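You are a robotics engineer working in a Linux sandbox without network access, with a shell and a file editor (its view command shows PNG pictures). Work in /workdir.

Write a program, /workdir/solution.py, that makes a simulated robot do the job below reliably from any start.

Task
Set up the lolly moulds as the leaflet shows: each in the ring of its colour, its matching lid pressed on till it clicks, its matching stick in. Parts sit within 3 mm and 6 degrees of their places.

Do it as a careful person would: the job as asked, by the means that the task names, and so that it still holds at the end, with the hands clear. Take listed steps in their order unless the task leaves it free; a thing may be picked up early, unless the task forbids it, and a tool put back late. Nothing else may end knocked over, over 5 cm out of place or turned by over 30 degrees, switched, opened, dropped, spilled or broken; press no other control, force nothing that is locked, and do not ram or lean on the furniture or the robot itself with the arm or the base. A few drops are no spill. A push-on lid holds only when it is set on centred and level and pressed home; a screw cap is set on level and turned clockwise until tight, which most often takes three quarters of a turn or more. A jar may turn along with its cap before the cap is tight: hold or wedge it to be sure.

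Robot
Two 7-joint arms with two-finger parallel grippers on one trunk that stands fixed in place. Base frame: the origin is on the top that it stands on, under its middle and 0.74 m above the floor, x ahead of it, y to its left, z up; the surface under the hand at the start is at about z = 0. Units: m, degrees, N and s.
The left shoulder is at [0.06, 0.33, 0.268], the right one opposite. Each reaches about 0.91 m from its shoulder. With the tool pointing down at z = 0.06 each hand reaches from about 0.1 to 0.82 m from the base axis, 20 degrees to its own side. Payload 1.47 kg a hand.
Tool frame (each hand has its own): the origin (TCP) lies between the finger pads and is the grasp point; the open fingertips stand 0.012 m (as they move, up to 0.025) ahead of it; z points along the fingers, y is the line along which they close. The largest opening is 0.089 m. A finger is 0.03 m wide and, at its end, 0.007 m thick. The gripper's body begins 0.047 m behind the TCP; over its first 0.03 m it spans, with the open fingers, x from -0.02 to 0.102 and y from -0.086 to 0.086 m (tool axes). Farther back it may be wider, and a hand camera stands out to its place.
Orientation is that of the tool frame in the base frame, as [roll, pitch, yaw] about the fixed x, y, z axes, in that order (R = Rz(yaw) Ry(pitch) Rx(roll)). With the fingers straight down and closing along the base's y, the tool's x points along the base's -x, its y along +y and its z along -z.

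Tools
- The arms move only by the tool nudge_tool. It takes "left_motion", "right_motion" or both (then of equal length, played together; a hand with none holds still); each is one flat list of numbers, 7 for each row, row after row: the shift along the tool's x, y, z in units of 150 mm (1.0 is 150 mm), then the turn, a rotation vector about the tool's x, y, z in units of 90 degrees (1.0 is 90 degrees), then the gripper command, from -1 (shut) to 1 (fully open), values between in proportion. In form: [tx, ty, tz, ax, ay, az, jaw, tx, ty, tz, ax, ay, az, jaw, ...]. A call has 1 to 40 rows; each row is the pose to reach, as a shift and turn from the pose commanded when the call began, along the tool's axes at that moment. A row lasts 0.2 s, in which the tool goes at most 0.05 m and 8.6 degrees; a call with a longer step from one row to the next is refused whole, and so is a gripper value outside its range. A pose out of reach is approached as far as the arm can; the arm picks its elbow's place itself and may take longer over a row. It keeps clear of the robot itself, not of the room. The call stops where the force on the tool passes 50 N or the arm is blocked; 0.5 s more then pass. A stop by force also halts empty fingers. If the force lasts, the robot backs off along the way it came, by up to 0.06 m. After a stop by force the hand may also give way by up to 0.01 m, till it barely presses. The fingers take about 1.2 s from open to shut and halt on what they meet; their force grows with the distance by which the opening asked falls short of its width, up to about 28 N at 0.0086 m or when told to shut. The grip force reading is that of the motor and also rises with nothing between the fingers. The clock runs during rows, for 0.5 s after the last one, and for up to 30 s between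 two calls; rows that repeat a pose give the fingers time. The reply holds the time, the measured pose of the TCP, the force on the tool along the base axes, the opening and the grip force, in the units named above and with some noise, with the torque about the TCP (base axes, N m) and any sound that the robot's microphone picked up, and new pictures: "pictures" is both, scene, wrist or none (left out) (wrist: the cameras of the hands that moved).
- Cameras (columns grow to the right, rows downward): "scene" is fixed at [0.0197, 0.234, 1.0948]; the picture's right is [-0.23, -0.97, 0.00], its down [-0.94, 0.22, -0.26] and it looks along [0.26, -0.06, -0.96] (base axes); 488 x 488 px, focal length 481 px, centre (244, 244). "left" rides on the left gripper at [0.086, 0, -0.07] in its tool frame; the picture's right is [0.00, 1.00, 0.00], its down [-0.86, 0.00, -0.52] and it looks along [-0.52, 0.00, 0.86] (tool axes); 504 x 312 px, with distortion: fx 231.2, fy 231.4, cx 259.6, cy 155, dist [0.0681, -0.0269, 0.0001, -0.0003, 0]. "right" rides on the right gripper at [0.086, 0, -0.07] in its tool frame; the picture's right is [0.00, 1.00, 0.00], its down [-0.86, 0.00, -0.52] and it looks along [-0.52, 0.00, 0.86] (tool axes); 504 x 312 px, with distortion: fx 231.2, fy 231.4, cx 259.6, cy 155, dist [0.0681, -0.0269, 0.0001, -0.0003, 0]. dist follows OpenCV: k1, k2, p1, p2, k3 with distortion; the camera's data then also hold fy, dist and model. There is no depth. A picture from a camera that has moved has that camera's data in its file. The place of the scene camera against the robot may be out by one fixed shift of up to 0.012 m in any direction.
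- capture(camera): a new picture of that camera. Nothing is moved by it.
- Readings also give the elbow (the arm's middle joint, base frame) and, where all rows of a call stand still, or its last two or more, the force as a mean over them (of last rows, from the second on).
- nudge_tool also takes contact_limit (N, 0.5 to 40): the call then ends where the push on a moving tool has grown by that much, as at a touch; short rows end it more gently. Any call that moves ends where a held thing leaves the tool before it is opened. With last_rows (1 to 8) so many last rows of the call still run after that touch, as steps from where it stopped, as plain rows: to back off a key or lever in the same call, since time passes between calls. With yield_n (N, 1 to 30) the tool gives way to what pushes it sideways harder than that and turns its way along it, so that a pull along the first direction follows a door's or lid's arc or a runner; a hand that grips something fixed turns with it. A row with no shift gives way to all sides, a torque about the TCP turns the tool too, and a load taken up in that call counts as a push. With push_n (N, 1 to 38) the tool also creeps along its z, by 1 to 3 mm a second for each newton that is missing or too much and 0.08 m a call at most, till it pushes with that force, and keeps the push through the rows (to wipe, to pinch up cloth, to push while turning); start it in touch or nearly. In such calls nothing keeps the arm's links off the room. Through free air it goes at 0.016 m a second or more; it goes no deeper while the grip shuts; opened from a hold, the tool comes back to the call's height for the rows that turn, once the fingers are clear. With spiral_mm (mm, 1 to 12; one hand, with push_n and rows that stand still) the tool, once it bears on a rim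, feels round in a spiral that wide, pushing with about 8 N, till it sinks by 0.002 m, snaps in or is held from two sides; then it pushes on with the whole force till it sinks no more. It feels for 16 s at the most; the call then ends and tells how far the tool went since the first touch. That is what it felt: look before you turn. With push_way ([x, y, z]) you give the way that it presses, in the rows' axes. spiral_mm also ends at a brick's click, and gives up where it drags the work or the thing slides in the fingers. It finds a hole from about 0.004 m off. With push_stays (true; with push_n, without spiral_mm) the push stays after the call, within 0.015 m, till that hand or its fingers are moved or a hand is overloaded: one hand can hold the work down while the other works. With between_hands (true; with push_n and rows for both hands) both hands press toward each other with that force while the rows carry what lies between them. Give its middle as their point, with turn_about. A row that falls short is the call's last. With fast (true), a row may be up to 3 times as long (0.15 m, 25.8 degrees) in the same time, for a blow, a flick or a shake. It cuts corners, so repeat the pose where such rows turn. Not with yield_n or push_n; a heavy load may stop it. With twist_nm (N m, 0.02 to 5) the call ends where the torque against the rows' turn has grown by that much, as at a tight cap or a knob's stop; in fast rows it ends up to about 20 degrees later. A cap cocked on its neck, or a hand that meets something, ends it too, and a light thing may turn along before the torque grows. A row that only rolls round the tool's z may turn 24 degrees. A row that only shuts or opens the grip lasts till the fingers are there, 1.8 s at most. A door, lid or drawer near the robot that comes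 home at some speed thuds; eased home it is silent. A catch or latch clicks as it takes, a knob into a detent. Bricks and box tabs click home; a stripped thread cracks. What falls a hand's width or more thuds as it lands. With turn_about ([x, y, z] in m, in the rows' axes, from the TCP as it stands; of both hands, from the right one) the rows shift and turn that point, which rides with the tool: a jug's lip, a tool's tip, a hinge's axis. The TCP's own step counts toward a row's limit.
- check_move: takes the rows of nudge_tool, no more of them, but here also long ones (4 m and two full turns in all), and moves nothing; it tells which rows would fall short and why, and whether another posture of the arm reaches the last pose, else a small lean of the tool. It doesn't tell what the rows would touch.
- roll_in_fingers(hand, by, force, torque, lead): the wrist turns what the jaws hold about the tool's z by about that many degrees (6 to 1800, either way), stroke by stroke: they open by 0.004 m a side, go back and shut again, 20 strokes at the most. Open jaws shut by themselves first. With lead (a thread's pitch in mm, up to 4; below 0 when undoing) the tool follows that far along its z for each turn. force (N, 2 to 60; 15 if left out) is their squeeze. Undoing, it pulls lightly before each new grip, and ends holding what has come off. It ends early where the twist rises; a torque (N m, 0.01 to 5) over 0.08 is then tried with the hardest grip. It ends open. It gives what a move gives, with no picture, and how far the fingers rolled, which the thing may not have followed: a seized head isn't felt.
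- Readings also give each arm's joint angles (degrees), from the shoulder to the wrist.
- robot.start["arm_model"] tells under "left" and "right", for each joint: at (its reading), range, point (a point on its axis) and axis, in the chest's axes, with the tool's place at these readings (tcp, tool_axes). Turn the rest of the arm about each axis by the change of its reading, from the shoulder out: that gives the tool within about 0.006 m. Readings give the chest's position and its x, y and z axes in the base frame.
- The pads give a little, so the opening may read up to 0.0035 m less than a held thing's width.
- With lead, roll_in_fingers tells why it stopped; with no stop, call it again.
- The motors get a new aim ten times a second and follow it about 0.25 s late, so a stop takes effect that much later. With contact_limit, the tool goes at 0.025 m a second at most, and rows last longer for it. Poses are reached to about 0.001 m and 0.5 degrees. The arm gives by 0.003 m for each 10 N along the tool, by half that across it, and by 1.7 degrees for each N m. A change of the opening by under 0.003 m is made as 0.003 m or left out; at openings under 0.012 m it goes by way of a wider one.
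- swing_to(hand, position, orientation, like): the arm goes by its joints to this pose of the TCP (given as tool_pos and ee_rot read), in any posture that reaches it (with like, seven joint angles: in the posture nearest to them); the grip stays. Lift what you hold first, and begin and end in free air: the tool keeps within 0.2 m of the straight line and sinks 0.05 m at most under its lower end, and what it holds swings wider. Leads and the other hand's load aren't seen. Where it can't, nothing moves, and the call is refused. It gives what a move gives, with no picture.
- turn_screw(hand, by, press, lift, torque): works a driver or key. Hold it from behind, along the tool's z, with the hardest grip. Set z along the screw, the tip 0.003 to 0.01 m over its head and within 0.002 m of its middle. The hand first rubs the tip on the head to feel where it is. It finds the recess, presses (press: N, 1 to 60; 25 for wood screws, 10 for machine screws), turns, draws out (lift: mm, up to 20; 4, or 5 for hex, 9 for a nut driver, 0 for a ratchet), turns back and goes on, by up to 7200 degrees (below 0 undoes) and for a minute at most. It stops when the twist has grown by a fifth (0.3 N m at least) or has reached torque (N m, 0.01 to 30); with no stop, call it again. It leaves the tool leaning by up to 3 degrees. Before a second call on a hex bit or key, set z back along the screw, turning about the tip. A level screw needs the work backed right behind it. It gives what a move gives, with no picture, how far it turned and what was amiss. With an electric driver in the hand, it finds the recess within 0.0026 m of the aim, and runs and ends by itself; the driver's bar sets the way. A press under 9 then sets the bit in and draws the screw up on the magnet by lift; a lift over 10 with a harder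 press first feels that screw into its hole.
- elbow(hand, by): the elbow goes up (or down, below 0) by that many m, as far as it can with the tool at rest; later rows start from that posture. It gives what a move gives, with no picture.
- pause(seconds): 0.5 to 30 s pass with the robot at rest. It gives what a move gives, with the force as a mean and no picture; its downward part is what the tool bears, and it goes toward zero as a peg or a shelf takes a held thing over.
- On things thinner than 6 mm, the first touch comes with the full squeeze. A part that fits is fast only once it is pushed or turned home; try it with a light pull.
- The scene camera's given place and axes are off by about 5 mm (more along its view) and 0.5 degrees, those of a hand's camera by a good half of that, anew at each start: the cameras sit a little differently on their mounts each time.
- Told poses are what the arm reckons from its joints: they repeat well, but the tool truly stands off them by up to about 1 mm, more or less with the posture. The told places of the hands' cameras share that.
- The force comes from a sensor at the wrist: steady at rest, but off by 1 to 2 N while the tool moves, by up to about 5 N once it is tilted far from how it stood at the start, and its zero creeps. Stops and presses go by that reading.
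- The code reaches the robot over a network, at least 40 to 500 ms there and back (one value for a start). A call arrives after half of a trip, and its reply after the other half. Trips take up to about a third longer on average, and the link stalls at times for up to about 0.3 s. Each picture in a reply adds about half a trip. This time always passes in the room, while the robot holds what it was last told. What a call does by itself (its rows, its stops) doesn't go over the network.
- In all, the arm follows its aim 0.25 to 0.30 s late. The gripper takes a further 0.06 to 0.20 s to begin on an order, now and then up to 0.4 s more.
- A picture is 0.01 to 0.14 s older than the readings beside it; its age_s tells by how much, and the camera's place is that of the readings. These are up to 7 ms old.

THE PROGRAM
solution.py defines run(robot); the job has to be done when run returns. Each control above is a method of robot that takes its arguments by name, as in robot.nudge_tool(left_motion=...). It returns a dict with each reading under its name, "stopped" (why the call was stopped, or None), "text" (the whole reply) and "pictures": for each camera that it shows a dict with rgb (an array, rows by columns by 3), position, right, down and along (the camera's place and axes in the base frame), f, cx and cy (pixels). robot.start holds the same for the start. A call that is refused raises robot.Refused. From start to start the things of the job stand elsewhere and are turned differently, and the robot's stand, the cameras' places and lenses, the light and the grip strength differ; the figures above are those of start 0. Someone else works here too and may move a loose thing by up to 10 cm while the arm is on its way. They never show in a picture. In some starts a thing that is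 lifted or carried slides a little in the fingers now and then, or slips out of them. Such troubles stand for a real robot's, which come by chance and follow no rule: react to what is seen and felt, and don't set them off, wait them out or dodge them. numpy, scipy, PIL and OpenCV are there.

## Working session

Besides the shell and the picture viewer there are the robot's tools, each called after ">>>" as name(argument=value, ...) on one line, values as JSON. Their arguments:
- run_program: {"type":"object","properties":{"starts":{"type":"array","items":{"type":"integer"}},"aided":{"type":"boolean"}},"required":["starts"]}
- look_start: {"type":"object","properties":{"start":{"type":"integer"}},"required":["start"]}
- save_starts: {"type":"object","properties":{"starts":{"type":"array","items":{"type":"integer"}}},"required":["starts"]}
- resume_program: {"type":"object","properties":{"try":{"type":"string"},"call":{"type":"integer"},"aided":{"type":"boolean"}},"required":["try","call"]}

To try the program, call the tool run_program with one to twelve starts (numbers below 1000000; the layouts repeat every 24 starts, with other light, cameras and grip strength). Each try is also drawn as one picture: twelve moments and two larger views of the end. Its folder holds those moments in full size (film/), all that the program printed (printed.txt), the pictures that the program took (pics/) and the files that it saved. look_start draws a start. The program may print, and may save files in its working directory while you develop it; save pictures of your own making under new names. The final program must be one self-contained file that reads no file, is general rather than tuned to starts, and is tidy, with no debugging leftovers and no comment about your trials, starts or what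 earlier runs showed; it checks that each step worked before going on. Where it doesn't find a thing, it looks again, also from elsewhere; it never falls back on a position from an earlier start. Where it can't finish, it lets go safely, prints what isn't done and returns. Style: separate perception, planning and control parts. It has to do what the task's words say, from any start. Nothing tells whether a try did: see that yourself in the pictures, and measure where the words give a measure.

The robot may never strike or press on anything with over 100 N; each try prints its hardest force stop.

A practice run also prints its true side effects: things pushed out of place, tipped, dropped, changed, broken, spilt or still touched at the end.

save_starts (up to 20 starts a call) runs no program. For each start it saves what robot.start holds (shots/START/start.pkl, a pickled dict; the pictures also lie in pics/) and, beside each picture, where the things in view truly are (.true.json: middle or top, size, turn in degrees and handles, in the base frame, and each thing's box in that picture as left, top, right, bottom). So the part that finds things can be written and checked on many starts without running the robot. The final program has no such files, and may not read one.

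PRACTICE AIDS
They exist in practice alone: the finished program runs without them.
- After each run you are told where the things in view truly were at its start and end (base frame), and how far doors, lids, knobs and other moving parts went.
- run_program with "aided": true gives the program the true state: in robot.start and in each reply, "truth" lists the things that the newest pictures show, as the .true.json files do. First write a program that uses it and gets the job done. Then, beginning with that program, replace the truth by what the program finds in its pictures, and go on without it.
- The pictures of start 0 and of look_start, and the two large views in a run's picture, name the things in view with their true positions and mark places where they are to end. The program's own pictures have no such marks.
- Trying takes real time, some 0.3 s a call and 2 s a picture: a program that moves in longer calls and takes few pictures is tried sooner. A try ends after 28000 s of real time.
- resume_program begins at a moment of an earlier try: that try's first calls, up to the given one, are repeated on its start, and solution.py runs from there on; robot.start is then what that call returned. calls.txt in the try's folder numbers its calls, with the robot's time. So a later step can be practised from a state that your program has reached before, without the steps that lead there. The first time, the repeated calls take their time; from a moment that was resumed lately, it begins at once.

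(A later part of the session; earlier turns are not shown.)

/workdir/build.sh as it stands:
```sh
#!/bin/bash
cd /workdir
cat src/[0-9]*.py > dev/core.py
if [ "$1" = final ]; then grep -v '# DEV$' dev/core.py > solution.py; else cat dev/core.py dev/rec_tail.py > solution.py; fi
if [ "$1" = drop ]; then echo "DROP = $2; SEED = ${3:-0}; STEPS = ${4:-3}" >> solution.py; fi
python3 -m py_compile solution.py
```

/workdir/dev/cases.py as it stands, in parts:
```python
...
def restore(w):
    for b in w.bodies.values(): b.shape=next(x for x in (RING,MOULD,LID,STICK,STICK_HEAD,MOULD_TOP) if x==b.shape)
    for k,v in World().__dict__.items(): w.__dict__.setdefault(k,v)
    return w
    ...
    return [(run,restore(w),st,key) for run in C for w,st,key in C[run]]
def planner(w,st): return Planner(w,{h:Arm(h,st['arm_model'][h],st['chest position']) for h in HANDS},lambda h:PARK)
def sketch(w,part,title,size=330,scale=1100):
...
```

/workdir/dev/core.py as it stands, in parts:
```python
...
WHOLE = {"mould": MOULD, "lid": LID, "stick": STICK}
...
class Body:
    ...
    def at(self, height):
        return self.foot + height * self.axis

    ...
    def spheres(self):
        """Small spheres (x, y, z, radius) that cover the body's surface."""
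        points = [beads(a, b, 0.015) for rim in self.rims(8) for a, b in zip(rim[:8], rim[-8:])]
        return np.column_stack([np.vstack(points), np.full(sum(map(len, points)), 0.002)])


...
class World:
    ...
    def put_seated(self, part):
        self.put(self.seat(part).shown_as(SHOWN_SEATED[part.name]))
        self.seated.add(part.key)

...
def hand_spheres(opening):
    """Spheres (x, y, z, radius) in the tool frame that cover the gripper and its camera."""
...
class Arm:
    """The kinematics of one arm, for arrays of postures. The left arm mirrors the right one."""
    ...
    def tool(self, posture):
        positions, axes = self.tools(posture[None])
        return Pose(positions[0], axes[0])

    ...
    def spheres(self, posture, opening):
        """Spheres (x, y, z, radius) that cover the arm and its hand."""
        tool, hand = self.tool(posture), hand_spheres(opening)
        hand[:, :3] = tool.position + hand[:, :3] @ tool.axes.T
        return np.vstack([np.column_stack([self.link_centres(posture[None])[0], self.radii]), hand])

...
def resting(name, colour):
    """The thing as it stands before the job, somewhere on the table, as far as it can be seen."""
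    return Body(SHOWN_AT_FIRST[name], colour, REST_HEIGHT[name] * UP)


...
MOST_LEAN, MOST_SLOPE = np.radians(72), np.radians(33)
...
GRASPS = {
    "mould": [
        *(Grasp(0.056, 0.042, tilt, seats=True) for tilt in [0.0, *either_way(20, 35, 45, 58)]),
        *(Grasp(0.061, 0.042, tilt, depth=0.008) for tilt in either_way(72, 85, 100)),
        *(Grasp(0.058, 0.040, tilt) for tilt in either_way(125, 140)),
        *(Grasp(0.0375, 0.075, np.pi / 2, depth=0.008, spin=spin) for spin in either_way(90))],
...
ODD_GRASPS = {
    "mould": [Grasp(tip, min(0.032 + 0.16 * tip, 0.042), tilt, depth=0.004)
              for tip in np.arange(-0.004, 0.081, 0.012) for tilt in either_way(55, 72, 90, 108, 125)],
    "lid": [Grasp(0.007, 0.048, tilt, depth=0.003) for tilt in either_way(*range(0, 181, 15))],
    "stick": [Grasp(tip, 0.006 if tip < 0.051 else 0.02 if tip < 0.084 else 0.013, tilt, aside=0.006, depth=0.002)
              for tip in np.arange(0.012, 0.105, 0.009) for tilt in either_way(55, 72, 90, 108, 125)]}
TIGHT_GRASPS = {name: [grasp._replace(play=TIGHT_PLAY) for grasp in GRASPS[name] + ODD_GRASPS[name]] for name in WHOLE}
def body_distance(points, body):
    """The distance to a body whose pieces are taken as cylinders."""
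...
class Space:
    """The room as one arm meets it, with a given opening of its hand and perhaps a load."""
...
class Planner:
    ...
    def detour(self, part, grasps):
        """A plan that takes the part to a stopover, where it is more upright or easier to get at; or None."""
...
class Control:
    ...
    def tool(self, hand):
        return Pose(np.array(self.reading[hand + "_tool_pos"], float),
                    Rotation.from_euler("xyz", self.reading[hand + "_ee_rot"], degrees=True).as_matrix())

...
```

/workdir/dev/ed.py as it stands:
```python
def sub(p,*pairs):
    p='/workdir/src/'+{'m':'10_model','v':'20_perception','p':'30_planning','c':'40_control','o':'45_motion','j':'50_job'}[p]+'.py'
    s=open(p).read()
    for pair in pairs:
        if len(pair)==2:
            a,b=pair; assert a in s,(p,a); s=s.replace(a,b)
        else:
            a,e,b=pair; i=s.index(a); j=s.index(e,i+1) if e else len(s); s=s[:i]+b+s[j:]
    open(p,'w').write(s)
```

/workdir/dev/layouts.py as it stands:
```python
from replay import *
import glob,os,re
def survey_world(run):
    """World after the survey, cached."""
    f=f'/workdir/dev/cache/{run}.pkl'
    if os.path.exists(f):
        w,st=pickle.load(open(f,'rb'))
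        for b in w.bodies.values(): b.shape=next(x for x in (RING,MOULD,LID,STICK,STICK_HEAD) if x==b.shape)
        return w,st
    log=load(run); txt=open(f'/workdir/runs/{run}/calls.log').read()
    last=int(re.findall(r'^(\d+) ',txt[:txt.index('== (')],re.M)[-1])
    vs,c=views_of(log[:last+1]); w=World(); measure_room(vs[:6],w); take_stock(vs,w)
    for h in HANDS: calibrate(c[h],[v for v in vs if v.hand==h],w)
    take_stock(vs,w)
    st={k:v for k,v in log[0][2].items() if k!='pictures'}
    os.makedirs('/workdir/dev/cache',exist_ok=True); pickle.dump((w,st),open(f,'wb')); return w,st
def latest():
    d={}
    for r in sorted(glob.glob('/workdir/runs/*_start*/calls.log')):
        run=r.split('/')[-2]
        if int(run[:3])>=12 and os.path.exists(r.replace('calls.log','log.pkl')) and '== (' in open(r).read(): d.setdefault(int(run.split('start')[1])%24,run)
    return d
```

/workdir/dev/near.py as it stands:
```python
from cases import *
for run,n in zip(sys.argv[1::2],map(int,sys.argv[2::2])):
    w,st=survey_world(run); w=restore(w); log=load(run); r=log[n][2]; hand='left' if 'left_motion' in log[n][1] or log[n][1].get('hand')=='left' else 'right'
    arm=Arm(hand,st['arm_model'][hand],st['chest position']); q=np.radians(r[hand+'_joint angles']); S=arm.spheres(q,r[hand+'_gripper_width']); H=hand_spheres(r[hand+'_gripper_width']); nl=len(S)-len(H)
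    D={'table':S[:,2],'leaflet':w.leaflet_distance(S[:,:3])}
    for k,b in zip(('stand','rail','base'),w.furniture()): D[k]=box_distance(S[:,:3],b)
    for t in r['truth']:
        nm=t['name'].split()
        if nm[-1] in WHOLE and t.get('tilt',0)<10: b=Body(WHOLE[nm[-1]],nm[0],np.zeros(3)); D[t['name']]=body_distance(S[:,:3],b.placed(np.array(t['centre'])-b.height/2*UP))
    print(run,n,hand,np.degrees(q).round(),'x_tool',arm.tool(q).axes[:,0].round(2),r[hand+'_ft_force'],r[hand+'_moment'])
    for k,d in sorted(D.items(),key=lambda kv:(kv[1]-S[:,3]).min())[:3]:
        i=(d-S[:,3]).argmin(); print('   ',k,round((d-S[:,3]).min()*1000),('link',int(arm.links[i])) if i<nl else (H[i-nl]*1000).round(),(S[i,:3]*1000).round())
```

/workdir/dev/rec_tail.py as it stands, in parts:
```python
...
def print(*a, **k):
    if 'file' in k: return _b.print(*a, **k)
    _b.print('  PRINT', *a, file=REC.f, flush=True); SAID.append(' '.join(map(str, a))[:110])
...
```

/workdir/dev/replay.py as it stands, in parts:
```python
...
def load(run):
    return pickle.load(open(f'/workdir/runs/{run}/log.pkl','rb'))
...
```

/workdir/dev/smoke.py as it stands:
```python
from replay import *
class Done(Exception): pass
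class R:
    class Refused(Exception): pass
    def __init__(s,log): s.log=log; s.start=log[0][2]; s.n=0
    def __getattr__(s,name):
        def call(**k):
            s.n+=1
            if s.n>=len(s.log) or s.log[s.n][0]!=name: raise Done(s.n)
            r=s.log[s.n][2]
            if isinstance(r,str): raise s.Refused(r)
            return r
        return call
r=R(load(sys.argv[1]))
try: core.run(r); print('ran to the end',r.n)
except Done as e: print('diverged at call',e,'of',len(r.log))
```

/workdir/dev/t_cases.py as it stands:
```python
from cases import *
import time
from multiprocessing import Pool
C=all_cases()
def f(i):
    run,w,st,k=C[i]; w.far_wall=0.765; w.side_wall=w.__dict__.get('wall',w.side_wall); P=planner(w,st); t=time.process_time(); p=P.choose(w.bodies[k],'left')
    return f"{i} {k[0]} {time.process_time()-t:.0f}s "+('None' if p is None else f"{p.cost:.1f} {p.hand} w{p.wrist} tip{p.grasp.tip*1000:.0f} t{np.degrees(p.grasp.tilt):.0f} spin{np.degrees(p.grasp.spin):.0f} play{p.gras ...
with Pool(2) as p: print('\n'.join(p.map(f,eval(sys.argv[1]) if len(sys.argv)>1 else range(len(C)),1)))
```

```bash
cd /workdir/dev && grep -n "PLAY\|\.play\|MOST_SLOPE\|TIGHT_GRASPS" ../src/*.py | cut -c1-170; cat > _e.py <<'E'
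from ed import sub
sub('p',("""# By so much the fingers are opened wider than a part: as a rule, and where there is little room.
PLAY, TIGHT_PLAY = 0.018, 0.008
""",""),
("# How far the tool may lean from straight down, and","Plan = namedtuple",'''# How far the tool may lean from straight down.
MOST_LEAN = np.radians(72)

# The room that a grasp asks for: how much wider than the part the fingers are opened, the margins to things and
# to the room's limits, and how far the line along which the fingers close may slope. Scant ones are a last resort.
Leeway = namedtuple("Leeway", "play margin room_margin slope")
AMPLE = Leeway(0.018, 0.0, 0.012, np.radians(33))
SCANT = (Leeway(0.008, 0.0, 0.002, np.radians(33)), Leeway(0.008, -0.0025, 0.002, np.radians(48)))

# A grasp: how high on the part's axis the fingertips cross it, how wide the part is there, how far the tool
# is tilted against the axis, how far toward the fingers' lower corner and behind their ends the crossing lies,
# whether the part can be seated when held so, how far the fingers are spun from closing across the axis, its leeway.
Grasp = namedtuple("Grasp", "tip width tilt aside depth seats spin leeway", defaults=[0.0, 0.0, False, 0.0, AMPLE])
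'''),
("TIGHT_GRASPS = {name","\n\ndef body_distance",""),
("""        return Space(self.world, self.arms[hand], idle, grasp.width + grasp.play, load, skip, 0.0, grasp.play - 0.006)
""","""        play, margin, room_margin, _ = grasp.leeway
        return Space(self.world, self.arms[hand], idle, grasp.width + play, load, skip, margin, room_margin)
"""),
("np.sin(MOST_SLOPE)","np.sin(grasp.leeway.slope)"),
("grasp.play","grasp.leeway.play"),
("""        return self.detour(part, GRASPS[part.name]) or plan or self.detour(part, TIGHT_GRASPS[part.name])
""","""        plan = self.detour(part, GRASPS[part.name]) or plan
        for leeway in SCANT:
            grasps = [grasp._replace(leeway=leeway) for grasp in GRASPS[part.name] + ODD_GRASPS[part.name]]
            plan = plan or self.detour(part, grasps)
        return plan
"""))
sub('o',("grasp.play","grasp.leeway.play"))
sub('j',("grasp.play","grasp.leeway.play"),("+ PLAY","+ AMPLE.play"),("plan.grasp.seats)  # DEV","plan.grasp.seats, plan.grasp.leeway[:2])  # DEV"))
E
python3 _e.py; cd ..; ./build.sh drop "(0.2,0.2,0.6)" 7 3; cd dev; python3 names.py core.py; python3 t_cases.py "[20,24,26,28,29,30]" 2>&1 | tail -3; sed -i 's/p.grasp.play/p.grasp.leeway.play/' t_cases.py; python3 t_cases.py "[20,24,26,28,29,30]"; python3 smoke.py 028_start88 | tail -1; tail -1 ../solution.py
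```

```text
../src/30_planning.py:16:PLAY, TIGHT_PLAY = 0.018, 0.008
../src/30_planning.py:26:MOST_LEAN, MOST_SLOPE = np.radians(72), np.radians(33)
../src/30_planning.py:31:Grasp = namedtuple("Grasp", "tip width tilt aside depth seats spin play", defaults=[0.0, 0.0, False, 0.0, PLAY])
../src/30_planning.py:65:TIGHT_GRASPS = {name: [grasp._replace(play=TIGHT_PLAY) for grasp in GRASPS[name] + ODD_GRASPS[name]] for name in WHOLE}
../src/30_planning.py:309:    tool, hand = aligned(downward(0.0), load, target), hand_spheres(grasp.width + grasp.play)
../src/30_planning.py:332:        return Space(self.world, self.arms[hand], idle, grasp.width + grasp.play, load, skip, 0.0, grasp.play - 0.006)
../src/30_planning.py:338:                 if pose.axes[2, 2] < -np.cos(MOST_LEAN) and abs(pose.axes[2, 1]) < np.sin(MOST_SLOPE)]
../src/30_planning.py:431:        return self.detour(part, GRASPS[part.name]) or plan or self.detour(part, TIGHT_GRASPS[part.name])
../src/45_motion.py:106:        self.control.grip(self.hand, self.load.grasp.width + 0.85 * self.load.grasp.play)
../src/50_job.py:179:        self.control.grip(plan.hand, grasp.width + grasp.play)
../src/50_job.py:283:                    control.grip(motion.hand, control.opening(motion.hand) + PLAY)
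undefined set() set()
unused {'words'}
long []
    raise self._value
AttributeError: 'Grasp' object has no attribute 'play'
20 stick 8s 5.7 right w0 tip102 t55 spin0 play8 False
24 stick 11s 3.4 left w0 tip39 t-72 spin0 play8 False
26 stick 13s 5.3 right w0 tip12 t-90 spin0 play8 False
28 stick 20s 5.8 left w0 tip39 t-90 spin0 play8 False
29 stick 24s 6.4 right w1 tip80 t-65 spin0 play8 True
30 stick 9s 4.5 left w0 tip93 t108 spin0 play8 False
diverged at call 119 of 619
DROP = (0.2,0.2,0.6); SEED = 7; STEPS = 3
```

>>> run_program(starts=[85,86,92,97,100,103], aided=true)

```text
start 85: the program ran to its end; ended at 1076 s after 648 calls; force stops 0; side effects: ly stick yellow on the floor; picture: runs/030_start85/film.png
truly, at the start (base frame, m): lolly stand middle [0.251, -0.044, 0.021], turned -89.0 degrees; red lolly mould middle [0.452, 0.193, 0.038], turned 138.0 degrees; red lolly stick middle [0.38, -0.271, 0.064], turned -90.0 degrees; orange lolly mould middle [0.442, 0.293, 0.038], turned 69.0 degrees; orange lolly stick middle [0.379, -0.157, 0.064], turned -90.0 degrees; yellow lolly mould middle [0.173, 0.172, 0.038], turned 86.0 degrees; yellow lolly stick middle [0.38, -0.309, 0.064], turned -90.0 degrees; green lolly mould middle [0.266, 0.433, 0.038], turned 23.0 degrees; green lolly stick middle [0.38, -0.347, 0.064], turned -90.0 degrees; blue lolly mould middle [0.349, 0.164, 0.038], turned 172.0 degrees; blue lolly stick middle [0.379, -0.195, 0.064], turned -90.0 degrees; purple lolly mould middle [0.073, 0.203, 0.038], turned 155.0 degrees; purple lolly stick middle [0.379, -0.233, 0.064], turned -90.0 degrees; red mould lid middle [0.228, -0.462, 0.012], turned 137.0 degrees; orange mould lid middle [0.082, -0.209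, 0.012], turned -111.0 degrees; yellow mould lid middle [0.525, -0.364, 0.012], turned 125.0 degrees
truly, at the end (base frame, m): lolly stand middle [0.251, -0.044, 0.021], turned -89.0 degrees; red lolly mould middle [0.284, 0.024, 0.044], turned -111.0 degrees; red lolly stick middle [0.285, 0.025, 0.079], turned 156.0 degrees; orange lolly mould middle [0.285, -0.044, 0.044], turned 24.0 degrees; orange lolly stick middle [0.324, -0.143, 0.01], turned 12.0 degrees; yellow lolly mould middle [0.286, -0.111, 0.044], turned -154.0 degrees; green lolly mould middle [0.216, 0.024, 0.044], turned 33.0 degrees; green lolly stick middle [0.216, 0.024, 0.079], turned 0.0 degrees; blue lolly mould middle [0.218, -0.045, 0.044], turned 124.0 degrees; blue lolly stick middle [0.218, -0.045, 0.079], turned 10.0 degrees; purple lolly mould middle [0.218, -0.114, 0.044], turned -56.0 degrees; purple lolly stick middle [0.219, -0.113, 0.079], turned -120.0 degrees; red mould lid middle [0.284, 0.024, 0.083], turned -106.0 degrees; orange mould lid middle [0.285, -0.044, 0.083], turned -173.0 degrees; yellow mould lid middle [0.286, -0.111, 0.083], turned 110.0 degrees; green mould lid middle [0.216, 0.024, 0.083], turned -7.0 degrees
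11 lines; last: Not done: orange stick, yellow stick

start 86: the program ran to its end; ended at 1923 s after 1042 calls; force stops 0; side effects: none; picture: runs/030_start86/film.png
truly, at the start (base frame, m): lolly stand middle [0.269, 0.191, 0.021], turned -89.0 degrees; red lolly mould middle [0.313, 0.436, 0.038], turned -113.0 degrees; red lolly stick middle [0.395, -0.019, 0.064], turned -90.0 degrees; orange lolly mould middle [0.401, 0.384, 0.038], turned -63.0 degrees; orange lolly stick middle [0.395, 0.095, 0.064], turned -90.0 degrees; yellow lolly mould middle [0.413, 0.263, 0.038], turned 164.0 degrees; yellow lolly stick middle [0.395, -0.057, 0.064], turned -90.0 degrees; green lolly mould middle [0.182, 0.484, 0.038], turned -173.0 degrees; green lolly stick middle [0.395, -0.095, 0.064], turned -90.0 degrees; blue lolly stick middle [0.395, 0.057, 0.064], turned -90.0 degrees; purple lolly mould middle [0.083, 0.181, 0.038], turned -41.0 degrees; purple lolly stick middle [0.395, 0.019, 0.064], turned -90.0 degrees; red mould lid middle [0.081, 0.075, 0.012], turned 21.0 degrees; orange mould lid middle [0.287, -0.093, 0.012], turned -51.0 degrees; yellow mould lid middle [0.406, 0.186, 0.012], turned 25.0 degrees; green mould lid middle [0.116, -0.097, 0.012], turned -101.0 degrees
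truly, at the end (base frame, m): lolly stand middle [0.269, 0.191, 0.021], turned -89.0 degrees; red lolly mould middle [0.301, 0.259, 0.044], turned 171.0 degrees; red lolly stick middle [0.302, 0.259, 0.079], turned -161.0 degrees; orange lolly mould middle [0.304, 0.191, 0.044], turned 16.0 degrees; orange lolly stick middle [0.304, 0.191, 0.079], turned -105.0 degrees; yellow lolly mould middle [0.306, 0.122, 0.046], turned -176.0 degrees; yellow lolly stick middle [0.298, 0.139, 0.083], turned 41.0 degrees; green lolly mould middle [0.234, 0.257, 0.044], turned -60.0 degrees; green lolly stick middle [0.234, 0.257, 0.079], turned -2.0 degrees; blue lolly mould middle [0.235, 0.189, 0.044], turned 88.0 degrees; blue lolly stick middle [0.236, 0.19, 0.079], turned -102.0 degrees; purple lolly mould middle [0.237, 0.121, 0.044], turned 5.0 degrees; purple lolly stick middle [0.237, 0.121, 0.079], turned -90.0 degrees; red mould lid middle [0.301, 0.259, 0.083], turned 38.0 degrees; orange mould lid middle [0.304, 0.191, 0.083], turned -31.0 degrees; yellow mould lid middle [0.318, 0.113, 0.083], turned 50.0 degrees
19 lines; last: All six moulds are set up.

start 92: the program ran to its end; ended at 887 s after 464 calls; force stops 0; side effects: none; picture: runs/030_start92/film.png
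truly, at the start (base frame, m): lolly stand middle [0.384, 0.156, 0.021], turned 177.0 degrees; red lolly mould middle [0.076, 0.186, 0.038], turned -48.0 degrees; red lolly stick middle [0.386, -0.11, 0.064], turned -91.0 degrees; orange lolly mould middle [0.426, 0.327, 0.038], turned -175.0 degrees; orange lolly stick middle [0.389, 0.004, 0.064], turned -91.0 degrees; yellow lolly mould middle [0.449, 0.402, 0.038], turned -103.0 degrees; yellow lolly stick middle [0.385, -0.148, 0.064], turned -91.0 degrees; green lolly stick middle [0.384, -0.186, 0.064], turned -91.0 degrees; blue lolly mould middle [0.237, 0.398, 0.038], turned 160.0 degrees; blue lolly stick middle [0.388, -0.034, 0.064], turned -91.0 degrees; purple lolly mould middle [0.334, 0.348, 0.038], turned 141.0 degrees; purple lolly stick middle [0.387, -0.072, 0.064], turned -91.0 degrees; red mould lid middle [0.185, -0.009, 0.012], turned -172.0 degrees; orange mould lid middle [0.254, -0.293, 0.012], turned 77.0 degrees; yellow mould lid middle [0.401, -0.323, 0.012], turned -33.0 degrees; green mould lid middle [0.055, -0.124, 0.012], turned -73.0 degrees
truly, at the end (base frame, m): lolly stand middle [0.384, 0.156, 0.021], turned 177.0 degrees; red lolly mould middle [0.451, 0.118, 0.044], turned -1.0 degrees; red lolly stick middle [0.451, 0.118, 0.079], turned -93.0 degrees; orange lolly mould middle [0.383, 0.121, 0.044], turned 157.0 degrees; orange lolly stick middle [0.39, 0.076, 0.01], turned -102.0 degrees; yellow lolly mould middle [0.315, 0.126, 0.044], turned -129.0 degrees; yellow lolly stick middle [0.316, 0.126, 0.079], turned -92.0 degrees; green lolly mould middle [0.454, 0.185, 0.044], turned -74.0 degrees; green lolly stick middle [0.454, 0.186, 0.079], turned 96.0 degrees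; blue lolly mould middle [0.387, 0.189, 0.044], turned -170.0 degrees; blue lolly stick middle [0.387, 0.19, 0.079], turned 176.0 degrees; purple lolly mould middle [0.319, 0.194, 0.044], turned 80.0 degrees; purple lolly stick middle [0.319, 0.194, 0.079], turned -1.0 degrees; red mould lid middle [0.451, 0.118, 0.083], turned 158.0 degrees; orange mould lid middle [0.383, 0.121, 0.083], turned 79.0 degrees; yellow mould lid middle [0.315, 0.126, 0.083], turned 155.0 degrees
9 lines; last: Not done: orange stick

start 97: the program ran to its end; ended at 1023 s after 573 calls; force stops 0; side effects: none; picture: runs/030_start97/film.png
truly, at the start (base frame, m): lolly stand middle [0.176, -0.013, 0.021], turned -4.0 degrees; red lolly mould middle [0.304, 0.217, 0.038], turned -164.0 degrees; red lolly stick middle [0.395, -0.219, 0.064], turned -90.0 degrees; orange lolly mould middle [0.215, 0.121, 0.038], turned -86.0 degrees; orange lolly stick middle [0.395, -0.105, 0.064], turned -90.0 degrees; yellow lolly mould middle [0.302, 0.349, 0.038], turned 107.0 degrees; yellow lolly stick middle [0.395, -0.257, 0.064], turned -90.0 degrees; green lolly mould middle [0.455, 0.141, 0.038], turned -152.0 degrees; green lolly stick middle [0.395, -0.295, 0.064], turned -90.0 degrees; blue lolly mould middle [0.399, 0.313, 0.038], turned -153.0 degrees; blue lolly stick middle [0.395, -0.143, 0.064], turned -90.0 degrees; purple lolly mould middle [0.179, 0.233, 0.038], turned 33.0 degrees; purple lolly stick middle [0.395, -0.181, 0.064], turned -90.0 degrees; red mould lid middle [0.481, -0.135, 0.012], turned 147.0 degrees; orange mould lid middle [0.574, -0.144, 0.012], turned -39.0 degrees; yellow mould lid middle [0.368, 0.112, 0.012], turned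 -173.0 degrees
truly, at the end (base frame, m): lolly stand middle [0.176, -0.013, 0.021], turned -4.0 degrees; red lolly mould middle [0.11, 0.025, 0.044], turned 12.0 degrees; red lolly stick middle [0.11, 0.025, 0.079], turned -166.0 degrees; orange lolly mould middle [0.179, 0.022, 0.044], turned -98.0 degrees; orange lolly stick middle [0.179, 0.022, 0.079], turned -5.0 degrees; yellow lolly mould middle [0.247, 0.017, 0.044], turned 31.0 degrees; yellow lolly stick middle [0.247, 0.016, 0.079], turned -133.0 degrees; green lolly mould middle [0.106, -0.042, 0.044], turned -178.0 degrees; green lolly stick middle [0.106, -0.041, 0.079], turned -151.0 degrees; blue lolly mould middle [0.174, -0.046, 0.044], turned -47.0 degrees; blue lolly stick middle [0.173, -0.046, 0.079], turned 0.0 degrees; purple lolly mould middle [0.242, -0.051, 0.044], turned 64.0 degrees; purple lolly stick middle [0.243, -0.05, 0.079], turned -121.0 degrees; red mould lid middle [0.11, 0.025, 0.083], turned -48.0 degrees; orange mould lid middle [0.179, 0.022, 0.083], turned -83.0 degrees; yellow mould lid middle [0.247, 0.017, 0.083], turned -157.0 degrees
9 lines; last: All six moulds are set up.

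start 100: the program ran to its end; ended at 1056 s after 565 calls; force stops 0; side effects: none; picture: runs/030_start100/film.png
truly, at the start (base frame, m): lolly stand middle [0.188, -0.104, 0.021], turned -61.0 degrees; red lolly mould middle [0.266, 0.133, 0.038], turned 152.0 degrees; red lolly stick middle [0.47, -0.265, 0.064], turned -93.0 degrees; orange lolly mould middle [0.48, 0.188, 0.038], turned -125.0 degrees; orange lolly stick middle [0.477, -0.151, 0.064], turned -93.0 degrees; yellow lolly mould middle [0.484, 0.065, 0.038], turned 67.0 degrees; yellow lolly stick middle [0.468, -0.303, 0.064], turned -93.0 degrees; green lolly mould middle [0.152, 0.12, 0.038], turned -86.0 degrees; green lolly stick middle [0.466, -0.341, 0.064], turned -93.0 degrees; blue lolly mould middle [0.195, 0.229, 0.038], turned 170.0 degrees; blue lolly stick middle [0.475, -0.189, 0.064], turned -93.0 degrees; purple lolly mould middle [0.401, 0.256, 0.038], turned -92.0 degrees; purple lolly stick middle [0.473, -0.227, 0.064], turned -93.0 degrees; orange mould lid middle [0.249, -0.509, 0.012], turned 22.0 degrees; yellow mould lid middle [0.309, -0.399, 0.012], turned -105.0 degrees; green mould lid middle [0.014, -0.204, 0.012], turned 112.0 degrees
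truly, at the end (base frame, m): lolly stand middle [0.188, -0.104, 0.021], turned -61.0 degrees; red lolly mould middle [0.186, -0.028, 0.044], turned -163.0 degrees; red lolly stick middle [0.185, -0.028, 0.079], turned -33.0 degrees; orange lolly mould middle [0.218, -0.088, 0.044], turned 101.0 degrees; orange lolly stick middle [0.218, -0.088, 0.079], turned -90.0 degrees; yellow lolly mould middle [0.251, -0.147, 0.044], turned 172.0 degrees; yellow lolly stick middle [0.251, -0.147, 0.079], turned -33.0 degrees; green lolly mould middle [0.126, -0.061, 0.044], turned 168.0 degrees; green lolly stick middle [0.127, -0.062, 0.079], turned -49.0 degrees; blue lolly mould middle [0.159, -0.121, 0.044], turned -77.0 degrees; blue lolly stick middle [0.159, -0.121, 0.079], turned -176.0 degrees; purple lolly mould middle [0.192, -0.18, 0.044], turned 14.0 degrees; purple lolly stick middle [0.193, -0.181, 0.079], turned -69.0 degrees; red mould lid middle [0.186, -0.028, 0.083], turned -59.0 degrees; orange mould lid middle [0.218, -0.088, 0.083], turned 111.0 degrees; yellow mould lid middle [0.251, -0.147, 0.083], turned -61.0 degrees
6 lines; last: All six moulds are set up.

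start 103: the program ran to its end; ended at 813 s after 529 calls; force stops 0; side effects: none; picture: runs/030_start103/film.png
truly, at the start (base frame, m): lolly stand middle [0.26, 0.19, 0.021], turned -90.0 degrees; red lolly mould middle [0.38, 0.174, 0.038], turned -168.0 degrees; red lolly stick middle [0.45, -0.039, 0.064], turned -82.0 degrees; orange lolly mould middle [0.436, 0.259, 0.038], turned 52.0 degrees; orange lolly stick middle [0.435, 0.074, 0.064], turned -82.0 degrees; yellow lolly mould middle [0.345, 0.45, 0.038], turned 149.0 degrees; yellow lolly stick middle [0.455, -0.077, 0.064], turned -82.0 degrees; green lolly mould middle [0.256, 0.46, 0.038], turned 137.0 degrees; green lolly stick middle [0.46, -0.114, 0.064], turned -82.0 degrees; blue lolly mould middle [0.238, 0.369, 0.038], turned -156.0 degrees; blue lolly stick middle [0.44, 0.036, 0.064], turned -82.0 degrees; purple lolly mould middle [0.188, 0.555, 0.038], turned -37.0 degrees; purple lolly stick middle [0.445, -0.001, 0.064], turned -82.0 degrees; red mould lid middle [0.078, 0.194, 0.012], turned -153.0 degrees; orange mould lid middle [0.276, 0.026, 0.012], turned 103.0 degrees; yellow mould lid middle [0.139, 0.115, 0.012], turned 77.0 degrees
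truly, at the end (base frame, m): lolly stand middle [0.26, 0.19, 0.021], turned -90.0 degrees; red lolly mould middle [0.294, 0.258, 0.044], turned -152.0 degrees; red lolly stick middle [0.295, 0.258, 0.079], turned -72.0 degrees; orange lolly mould middle [0.294, 0.19, 0.044], turned -5.0 degrees; orange lolly stick middle [0.294, 0.189, 0.079], turned -82.0 degrees; yellow lolly mould middle [0.295, 0.122, 0.044], turned 44.0 degrees; yellow lolly stick middle [0.295, 0.122, 0.079], turned 58.0 degrees; green lolly mould middle [0.226, 0.258, 0.044], turned 136.0 degrees; green lolly stick middle [0.227, 0.258, 0.079], turned -37.0 degrees; blue lolly mould middle [0.226, 0.189, 0.044], turned -68.0 degrees; blue lolly stick middle [0.226, 0.189, 0.079], turned -82.0 degrees; purple lolly mould middle [0.226, 0.122, 0.044], turned -171.0 degrees; purple lolly stick middle [0.226, 0.122, 0.079], turned 154.0 degrees; red mould lid middle [0.294, 0.258, 0.083], turned -106.0 degrees; orange mould lid middle [0.294, 0.19, 0.083], turned 143.0 degrees; yellow mould lid middle [0.295, 0.122, 0.083], turned 108.0 degrees
8 lines; last: All six moulds are set up.
```

```bash
cd /workdir && cp final_029.py solution.py; grep -E "PRINT|special \(" runs/030_start86/calls.log | cut -c1-120 | tail -32; cd dev; cat > _t.py <<'E'
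from cases import *
log=load('030_start86'); last={}
for n,(a,k,r) in enumerate(log):
    for t in (r.get('truth',[]) if isinstance(r,dict) else []):
        if t['name'].startswith('yellow'):
            c=np.array(t['centre'])
            if t['name'] not in last or np.abs(c-last[t['name']]).max()>(0.03 if 'stick' in t['name'] else 0.0015):
                last[t['name']]=c
                if n>250 : print(n,t['name'][7:],c,t.get('tilt'))
E
python3 _t.py | tail -32
```

```text
      special ('mould', 'green') [0.223 0.471 0.015] left 0 -20 True (0.018, 0.0)
      special ('mould', 'blue') [0.088 0.52  0.   ] left 0 20 True (0.018, 0.0)
      special ('lid', 'red') [0.081 0.075 0.   ] left 0 -12 True (0.018, 0.0)
  PRINT red lid: TESTDROP [0.179 0.122 0.188]
      special ('lid', 'red') [0.073 0.107 0.024] right 0 -179 False (0.018, 0.0)
      special ('lid', 'red') [ 0.327 -0.209  0.025] left 0 119 False (0.018, 0.0)
  PRINT red lid: stopped (left hand): the held thing left the tool; the commanded pose is now the measured one
  PRINT purple lid: TESTDROP [0.531 0.066 0.184]
  PRINT blue lid: TESTDROP [0.19  0.035 0.154]
  PRINT green lid: TESTDROP [ 0.115 -0.097  0.139]
  PRINT red stick: TESTDROP [0.39  0.131 0.268]
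      special ('stick', 'red') [0.391 0.274 0.011] left 0 -65 True (0.018, 0.0)
  PRINT yellow stick: TESTDROP [ 0.394 -0.043  0.246]
      special ('stick', 'yellow') [ 0.453 -0.127  0.01 ] right 0 -90 False (0.008, 0.0)
      special ('stick', 'yellow') [ 0.294 -0.147  0.01 ] right 0 -45 True (0.018, 0.0)
  PRINT green stick: TESTDROP [0.368 0.036 0.272]
      special ('stick', 'green') [ 0.395 -0.02   0.016] left 0 -90 False (0.008, -0.0025)
  PRINT green stick: the hand met something
      special ('stick', 'green') [ 0.394 -0.02   0.016] left 0 90 False (0.008, -0.0025)
      special ('stick', 'green') [ 0.302 -0.052  0.01 ] right 0 55 True (0.018, 0.0)
  PRINT yellow stick: it is not seen in its place
  PRINT yellow stick: it is not where it was
  PRINT yellow stick: it did not go in
  PRINT yellow stick: there was no clear way for the arm
      special ('stick', 'yellow') [ 0.321 -0.012  0.01 ] left 0 -45 True (0.018, 0.0)
  PRINT yellow stick: it did not go in
      special ('stick', 'yellow') [0.258 0.02  0.01 ] left 0 55 True (0.018, 0.0)
  PRINT yellow stick: stopped in row 6 (left hand): the held thing left the tool; the commanded pose is now the measured
      special ('stick', 'yellow') [ 0.301 -0.232  0.01 ] right 0 -35 True (0.018, 0.0)
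  PRINT yellow stick: it did not go in
      special ('stick', 'yellow') [ 0.229 -0.19   0.01 ] left 0 55 True (0.018, 0.0)
  PRINT All six moulds are set up.
836 lolly stick [0.273 0.103 0.195] 27
837 lolly stick [0.263 0.044 0.175] 41
838 lolly stick [0.248 0.005 0.168] 48
839 lolly stick [ 0.224 -0.038  0.168] 56
841 lolly stick [ 0.261 -0.03   0.054] 56
843 lolly stick [ 0.272 -0.026  0.012] 96
874 lolly stick [ 0.223 -0.038  0.156] 91
875 lolly stick [0.304 0.068 0.171] 62
876 lolly stick [0.296 0.158 0.194] 1
878 lolly stick [0.307 0.123 0.156] 1
894 lolly stick [0.298 0.155 0.195] 5
895 lolly stick [ 0.259 -0.065  0.154] 90
897 lolly stick [ 0.258 -0.03   0.037] 90
926 lolly stick [ 0.283 -0.186  0.01 ] 89
957 lolly stick [ 0.259 -0.129  0.154] 90
958 lolly stick [ 0.258 -0.091  0.15 ] 80
959 lolly stick [ 0.264 -0.044  0.148] 66
960 lolly stick [0.313 0.057 0.173] 28
961 lolly stick [0.271 0.134 0.194] 0
963 lolly stick [0.305 0.125 0.156] 0
967 mould lid [0.318 0.114 0.083] 22
979 lolly stick [0.273 0.132 0.195] 5
980 lolly stick [0.303 0.03  0.13 ] 31
981 lolly stick [ 0.315 -0.066  0.105] 61
982 lolly stick [ 0.316 -0.142  0.117] 81
983 lolly stick [ 0.313 -0.19   0.154] 89
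985 lolly stick [ 0.278 -0.191  0.036] 89
1022 lolly stick [ 0.322 -0.191  0.156] 91
1023 lolly stick [0.314 0.091 0.194] 2
1025 lolly stick [0.306 0.125 0.155] 1
1038 lolly stick [0.302 0.135 0.089] 17
1038 mould lid [0.317 0.112 0.083] 23
```

```bash
cd /workdir && (cd dev; python3 _t.py | head -30 | tr '\n' ';'; echo); awk '/^1022 /,0' runs/030_start86/calls.log | cut -c1-170 | grep -v "glide err" | head -40; echo ....; awk '/^961 /,/^970 /' runs/030_start86/calls.log | cut -c1-170; grep -n -B12 "not seen in its place" runs/030_start86/calls.log | cut -c1-150
```

```text
582 lolly stick [ 0.396 -0.058  0.194] 0;584 lolly stick [ 0.416 -0.034  0.123] 31;585 lolly stick [ 0.45  -0.077  0.011] 92;608 lolly stick [ 0.469 -0.076  0.155] 90;609 lolly stick [ 0.327 -0.04   0.202] 82;610 lolly stick [ 0.27  -0.052  0.188] 85;611 lolly stick [ 0.235 -0.085  0.155] 90;613 lolly stick [ 0.26  -0.11   0.037] 90;641 lolly stick [ 0.217 -0.077  0.156] 91;642 lolly stick [ 0.21  -0.044  0.158] 79;643 lolly stick [0.212 0.006 0.161] 58;644 lolly stick [0.232 0.064 0.173] 31;645 lolly stick [0.271 0.116 0.195] 1;647 lolly stick [0.305 0.122 0.155] 1;648 lolly stick [0.304 0.124 0.079] 1;681 lolly mould [0.306 0.122 0.046] 24;681 mould lid [0.316 0.11  0.082] 24;682 lolly mould [0.305 0.123 0.044] 0;682 mould lid [0.305 0.123 0.083] 0;686 lolly mould [0.306 0.122 0.046] 23;686 mould lid [0.317 0.112 0.083] 23;815 lolly stick [0.337 0.102 0.192] 20;815 mould lid [0.318 0.116 0.083] 21;816 lolly stick [0.305 0.161 0.194] 2;818 lolly stick [0.304 0.125 0.155] 2;823 mould lid [0.318 0.114 0.083] 21;828 mould lid [0.318 0.112 0.083] 23;834 lolly stick [0.305 0.16  0.194] 1;836 lolly stick [0.273 0.103 0.195] 27;837 lolly stick [0.263 0.044 0.175] 41;
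1022 1887.8 cpu0.0 nudge left {'left_motion': 6} [0.3613, -0.19, 0.18] 0.0129 [0.0, 0.6, 0.0]   
1023 1892.1 cpu0.2 swing left {} [0.3194, 0.068, 0.2332] 0.0129 [-1.1, 0.0, 2.3]   
      stroke left 1.06 [ 82.  26. -31.  93. -10. 114. 153.]
1024 None cpu0.0 captu left {'camera': 'left'} None None None   
      load ('stick', 'yellow') [-0.  0.  0.] [ 0. -0. -0.] 0.0 0 
      stand [1.7 0.5 0. ] 0.95 180
      base ('lid', 'yellow') [0. 0. 0.] 0.0 0 to ring [0.8 1.2]
1025 1893.9 cpu0.1 nudge left {'left_motion': 3} [0.3122, 0.1017, 0.1944] 0.0129 [-0.9, 0.2, 2.0]   
1026 1895.8 cpu0.0 nudge left {'left_motion': 21, 'contact_limit': 4.0} [0.313, 0.1021, 0.1804] 0.0129 [-1.2, 0.2, 3.3] stopped in row 6 (left hand): TOUCH  
      feel err [ 0.4  0.1 66.2] [-0.2  0.3 -0. ]
      high 63.2
1027 1896.8 cpu0.0 nudge left {'left_motion': 1} [0.312, 0.1018, 0.1944] 0.0129 [-1.0, -0.1, 2.6]   
1028 1897.9 cpu0.0 nudge left {'left_motion': 2} [0.3127, 0.102, 0.195] 0.0129 [-1.0, -0.2, 2.4]   
1029 1899.9 cpu0.0 nudge left {'left_motion': 21, 'contact_limit': 4.0} [0.3125, 0.1026, 0.1807] 0.0129 [-0.7, 0.5, 3.4] stopped in row 6 (left hand): TOUCH  
      feel err [-0.   0.4 65.4] [-0.3  0.3 -0.1]
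      high 62.4
1030 1900.9 cpu0.0 nudge left {'left_motion': 1} [0.3123, 0.1016, 0.1952] 0.0129 [-1.0, 0.2, 2.0]   
1031 1902.0 cpu0.0 nudge left {'left_motion': 2} [0.3128, 0.1018, 0.1933] 0.0129 [-0.8, 0.6, 2.1]   
1032 1903.9 cpu0.0 nudge left {'left_motion': 21, 'contact_limit': 4.0} [0.3131, 0.1028, 0.1803] 0.0129 [-1.1, 0.3, 2.8] stopped in row 6 (left hand): TOUCH  
      feel err [ 0.5  0.9 67.1] [ 0.  -0.1  0. ]
      high 64.1
1033 1904.8 cpu0.0 nudge left {'left_motion': 1} [0.312, 0.102, 0.1932] 0.0129 [-1.2, 0.3, 2.1]   
1034 1906.2 cpu0.0 nudge left {'left_motion': 3} [0.3125, 0.1025, 0.1966] 0.0129 [-0.8, 0.1, 2.3]   
1035 1908.2 cpu0.0 nudge left {'left_motion': 21, 'contact_limit': 4.0} [0.3127, 0.1017, 0.1804] 0.0129 [-1.0, 0.0, 3.7] stopped in row 6 (left hand): TOUCH  
      feel err [ 0.2 -0.7 64.1] [ 0.1 -0.2 -0. ]
      high 61.1
1036 1909.1 cpu0.0 nudge left {'left_motion': 1} [0.3125, 0.1027, 0.1962] 0.0129 [-0.7, 0.0, 2.2]   
1037 1910.5 cpu0.0 nudge left {'left_motion': 3} [0.3128, 0.1018, 0.192] 0.0129 [-1.2, 0.3, 2.4]   
1038 1915.2 cpu0.0 nudge left {'left_motion': 21, 'contact_limit': 4.0} [0.3121, 0.1019, 0.1247] 0.0129 [-1.3, 0.3, 3.2] stopped in row 20 (left hand): TOUCH  
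      feel err [-0.5  0.  12.6] [-0.  -0.3 -0.1]
      high 9.6
1039 1916.6 cpu0.0 nudge left {'left_motion': 1} [0.3121, 0.102, 0.1246] 0.0277 [-1.2, 0.4, 2.3]   
1040 1918.3 cpu0.0 nudge left {'left_motion': 5} [0.3223, 0.0677, 0.2309] 0.0277 [-0.9, 0.4, 2.2]   
1041 None cpu0.0 captu left {'camera': 'left'} None None None   
      placed ('stick', 'yellow') [0. 0. 0.] 0.0 0
1042 1922.6 cpu0.0 swing left {} [0.4744, 0.2421, 0.5528] 0.0277 [0.3, -0.3, 1.3]    LIKE-OFF [ 12.  10.   0.  47.   0. 123.   0.] [18.3, 10.0, -8.6, 47.0, 2.0, 122.9, -1
  PRINT All six moulds are set up.
....
961 1785.6 cpu0.0 swing right {} [0.2911, 0.1289, 0.2411] 0.0129 [0.6, -0.7, 1.1]   
      stroke right 1.0 [46. 19.  4. 95. 30. 85. 57.]
962 None cpu0.0 captu right {'camera': 'right'} None None None   
      load ('stick', 'yellow') [ 0.4 -0.5 -0.7] [-0.3  0.2  0.2] 0.92 102 
      stand [-0.4 -0.3  0. ] 0.91 350
      base ('lid', 'yellow') [0. 0. 0.] 0.0 0 to ring [0.8 1.2]
963 1787.4 cpu0.1 nudge right {'right_motion': 3} [0.3249, 0.1192, 0.2034] 0.0129 [0.0, -0.7, 1.2]   
      glide err [0.4 0.1 0.8] [ 0.2  0.3 -0.3]
964 1789.2 cpu0.0 nudge right {'right_motion': 21, 'contact_limit': 4.0} [0.3244, 0.1191, 0.1887] 0.0129 [0.1, -0.7, 2.3] stopped in row 6 (right hand): TOUCH  
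      feel err [-0.1 -0.  66.1] [ 0.2 -0.2  0.3]
      high 63.1
965 1790.2 cpu0.0 nudge right {'right_motion': 1} [0.3248, 0.1186, 0.2025] 0.0129 [0.2, -0.8, 0.8]   
      glide err [ 0.3 -0.5 -0.1] [-0.  -0.1 -0.5]
966 1791.4 cpu0.0 nudge right {'right_motion': 2} [0.3248, 0.119, 0.2018] 0.0129 [0.0, -0.8, 1.3]   
      glide err [-0.1 -0.   0.1] [-0.2 -0.   0.2]
967 1793.3 cpu0.0 nudge right {'right_motion': 21, 'contact_limit': 4.0} [0.325, 0.1202, 0.1886] 0.0129 [0.1, -0.6, 2.3] stopped in row 6 (right hand): TOUCH  
      feel err [ 0.1  1.2 66.9] [ 0.   0.1 -0.2]
      high 63.9
968 1794.3 cpu0.0 nudge right {'right_motion': 1} [0.3245, 0.1176, 0.2013] 0.0129 [0.2, -0.6, 1.1]   
      glide err [-0.4 -1.4 -0.4] [-0.   0.1  0.4]
969 1795.5 cpu0.0 nudge right {'right_motion': 2} [0.3241, 0.1196, 0.204] 0.0129 [0.1, -0.9, 1.1]   
      glide err [0.1 0.3 0.5] [ 0.2  0.1 -0.2]
970 1797.4 cpu0.0 nudge right {'right_motion': 21, 'contact_limit': 4.0} [0.3244, 0.1195, 0.1882] 0.0129 [0.2, -0.6, 1.8] stopped in row 6 (right hand): TOUCH  
1356-732 None cpu0.0 captu right {'camera': 'right'} None None None   
1357-733 1347.3 cpu0.0 swing right {} [0.2694, 0.1903, 0.2199] 0.0277 [0.2, -0.6, 1.4]   
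1358-734 None cpu0.0 captu right {'camera': 'right'} None None None   
1359-735 1350.9 cpu0.0 swing right {} [0.2691, 0.1908, 0.2201] 0.0277 [0.4, -0.4, 1.4]   
1360-736 None cpu0.0 captu right {'camera': 'right'} None None None   
1361-      stand [-0.4 -0.1  0. ] 0.91 1197
1362-      placed ('stick', 'blue') [0.9 0.2 0. ] 1.0 19
1363-      placed ('stick', 'green') [ 0.3 -0.2  0. ] 1.0 24
1364-      placed ('stick', 'orange') [-0.  -0.5  0. ] 1.0 11
1365-      placed ('stick', 'purple') [0.5 0.1 0. ] 1.0 21
1366-      placed ('stick', 'red') [-0.3  0.2  0. ] 1.0 31
1367-      placed ('stick', 'yellow') [-0.2  0.   0. ] 0.03 31
1368:  PRINT yellow stick: it is not seen in its place
```

```bash
cd /workdir && awk '/^678 /,/^690 /' runs/030_start86/calls.log | cut -c1-150; cd dev; python3 near.py 030_start86 681 030_start86 686; grep -E "PRINT|special \('stick|fallen \('stick" ../runs/030_start85/calls.log | cut -c1-120 | tail -18;  grep -E "PRINT|special \('stick|fallen \('stick" ../runs/030_start92/calls.log | cut -c1-120 | tail -12
```

```text
678 1235.6 cpu14.9 swing left {} [0.2722, 0.047, 0.1789] 0.0182 [0.7, -0.2, 0.9]   
      stroke left 2.67 [ 54. -22.   0. 149.  -2.  49.  27.]
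679 1237.0 cpu0.0 nudge left {'left_motion': 1} [0.2722, 0.0471, 0.1788] 0.0281 [0.6, -0.1, 0.8]   
680 None cpu0.0 captu left {'camera': 'left'} None None None   
      sight ('stick', 'green') [-0.2 -0.4  0. ] 1.0 89 [394.4 -20.4  15.7]
681 1239.2 cpu0.0 nudge left {'left_motion': 6} [0.3011, 0.0296, 0.0337] 0.0281 [-1.2, -2.9, 9.8]   
      glide err [ 1.3 -2.1  3.7] [ 1.1 -0.6 -0. ]
682 1241.2 cpu0.0 nudge left {'left_motion': 6} [0.272, 0.0476, 0.1788] 0.0281 [0.4, -0.1, 1.1]   
  PRINT green stick: the hand met something
683 1242.9 cpu0.0 pause right {'seconds': 1.0} [0.4747, -0.2418, 0.552] 0.0182 [0.3, -0.7, 1.2]   
      == ('stick', 'green') [394. -20.  16.] Plan(cost=np.float64(3.3865838781449273), hand='left', grasp=Grasp(tip=np.float64(0.06599999999999999), w
      special ('stick', 'green') [ 0.394 -0.02   0.016] left 0 90 False (0.008, -0.0025)
684 1261.3 cpu14.0 swing left {} [0.2717, 0.0469, 0.1785] 0.0281 [0.3, 0.2, 1.1]   
      stroke left 3.05 [  54.  -22.    0.  149.   -3.   49. -153.]
685 None cpu0.0 captu left {'camera': 'left'} None None None   
      sight ('stick', 'green') [ 1.4 -0.6  0. ] 1.0 71 [395.9 -21.   15.7]
686 1263.6 cpu0.0 nudge left {'left_motion': 6} [0.3023, 0.0301, 0.0325] 0.0281 [1.3, -3.3, 6.0]   
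      glide err [ 1.  -1.1  2.5] [ 1.  -0.7  0.2]
687 None cpu0.0 captu left {'camera': 'left'} None None None   
688 1267.1 cpu0.0 nudge left {'left_motion': 12, 'contact_limit': 4.0} [0.3382, 0.0118, 0.0314] 0.0281 [0.3, 0.1, 1.1]   
      feel err [-0.6  1.3 -2.2] [-0.7  0.8 -0.2]
689 1268.7 cpu0.0 nudge left {'left_motion': 1} [0.3382, 0.0119, 0.0314] 0.0195 [0.5, 0.1, 1.1]   
      held 0.0195 [-65.    0.   20.8] [57.3  0. ]
690 1270.4 cpu0.0 nudge left {'left_motion': 5} [0.272, 0.0476, 0.1778] 0.0195 [0.8, -0.2, 0.9]   
030_start86 681 left [ 49.   6.   3. 150.  -9.  21.  31.] x_tool [ 0.87 -0.48  0.08] [-1.2, -2.9, 9.8] [0.63, -0.12, 0.04]
    table -54 ('link', 0) [ 60. 330.  18.]
    rail 10 [ 86.   0. -73.  25.] [370. -10. 114.]
    stand 21 [ -7. -25. -20.  12.] [306.  55.  54.]
030_start86 686 left [  54.    6.   -3.  150.   -8.   20. -150.] x_tool [-0.87  0.48 -0.09] [1.3, -3.3, 6.0] [0.47, 0.06, -0.12]
    table -54 ('link', 0) [ 60. 330.  18.]
    purple lolly mould 5 [ 86.   0. -73.  25.] [221.  73.  98.]
    purple lolly stick 16 [ 86.   0. -73.  25.] [221.  73.  98.]
  PRINT green mould: TESTDROP [0.266 0.434 0.225]
  PRINT red mould: TESTDROP [0.452 0.193 0.21 ]
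  PRINT blue mould: TESTDROP [0.349 0.165 0.213]
  PRINT yellow stick: TESTDROP [ 0.378 -0.261  0.243]
  PRINT red stick: TESTDROP [ 0.38  -0.238  0.268]
      fallen ('stick', 'red') [ 346.5 -155.3   13.2] [-0.53 -0.84 -0.15] 98
      fallen ('stick', 'red') [ 346.6 -155.    12.9] [-0.53 -0.84 -0.14] 98
      special ('stick', 'red') [ 0.373 -0.114  0.02 ] right -1 -55 True (0.008, 0.0)
  PRINT blue stick: TESTDROP [ 0.38  -0.196  0.23 ]
  PRINT orange stick: TESTDROP [ 0.362 -0.136  0.242]
      fallen ('stick', 'orange') [ 324.4 -142.7   10. ] [ 0.2  -0.98 -0.  ] 90
      fallen ('stick', 'orange') [ 324.3 -142.8   10.3] [ 0.2  -0.98 -0.01] 91
  PRINT orange stick: out of reach for now
  PRINT orange stick: out of reach for now
  PRINT orange stick: out of reach for now
  PRINT Not done: orange stick, yellow stick
  PRINT green stick: TESTDROP [ 0.385 -0.186  0.185]
  PRINT blue stick: TESTDROP [ 0.393 -0.012  0.246]
      fallen ('stick', 'blue') [222.3  22.6  10. ] [ 0.98 -0.18  0.  ] 90
      fallen ('stick', 'blue') [224.2  22.   10. ] [ 0.98 -0.18  0.  ] 90
      special ('stick', 'blue') [0.175 0.031 0.01 ] left 0 -65 True (0.018, 0.0)
  PRINT orange stick: TESTDROP [0.38  0.045 0.244]
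      fallen ('stick', 'orange') [389.8  75.5  10.3] [ 0.98 -0.19 -0.01] 91
      fallen ('stick', 'orange') [389.9  75.4  10.3] [ 0.98 -0.2  -0.01] 91
  PRINT orange stick: out of reach for now
  PRINT orange stick: out of reach for now
  PRINT orange stick: out of reach for now
  PRINT Not done: orange stick
```

```bash
cd /workdir/dev && cat > _t.py <<'E'
from cases import *
run='030_start86'; w,st=survey_world(run); w=restore(w); log=load(run)
for nm in WHOLE: w.put_seated(resting(nm,'yellow'))
arm=Arm('left',st['arm_model']['left'],st['chest position'])
for n in (681,686,688):
    r=log[n][2]; q=np.radians(r['left_joint angles']); T=arm.tool(q); S=arm.spheres(q,0.028); H=hand_spheres(0.028); nl=len(S)-len(H)
    print(n,T.position.round(3),T.axes.T.round(2).tolist())
    for nm in ('lid','stick'):
        b=w.bodies[nm,'yellow']; d=body_distance(S[:,:3],b)-S[:,3]; i=d.argmin()
        print('  ',nm,round(d[i]*1000,1),('link',int(arm.links[i])) if i<nl else (H[i-nl]*1000).round(),'top in tool',((b.at(b.height)-T.position)@T.axes*1000).round())
E
python3 _t.py; grep -n "fallen ('stick', 'green')" ../runs/030_start86/calls.log | head -3
```

```text
681 [0.301 0.029 0.034] [[0.87, -0.48, 0.08], [-0.48, -0.88, -0.02], [0.08, -0.02, -1.0]]
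   lid 16.9 [  0. -40. -62.  18.] top in tool [-38. -85. -62.]
   stick 25.9 [  0. -40. -90.  22.] top in tool [-35. -86. -95.]
686 [0.302 0.03  0.033] [[-0.87, 0.48, -0.09], [0.48, 0.88, 0.02], [0.09, -0.02, -1.0]]
   lid 16.0 [  0.  40. -90.  22.] top in tool [ 38.  84. -64.]
   stick 25.4 [  0.  40. -90.  22.] top in tool [ 35.  85. -97.]
688 [0.338 0.012 0.031] [[-0.87, 0.48, -0.08], [0.48, 0.87, -0.02], [0.06, -0.05, -1.0]]
   lid 31.5 [ 86.   0. -73.  25.] top in tool [ 79.  80. -72.]
   stick 45.5 [ 86.   0. -73.  25.] top in tool [  76.   80. -105.]
1248:      fallen ('stick', 'green') [351.8   3.6  11.5] [-0.87  0.48 -0.08] 95
1257:      fallen ('stick', 'green') [351.5   3.7  11.6] [-0.87  0.48 -0.08] 95
1307:      fallen ('stick', 'green') [259.2 -27.3   9.9] [-0.87  0.5   0.  ] 90
```

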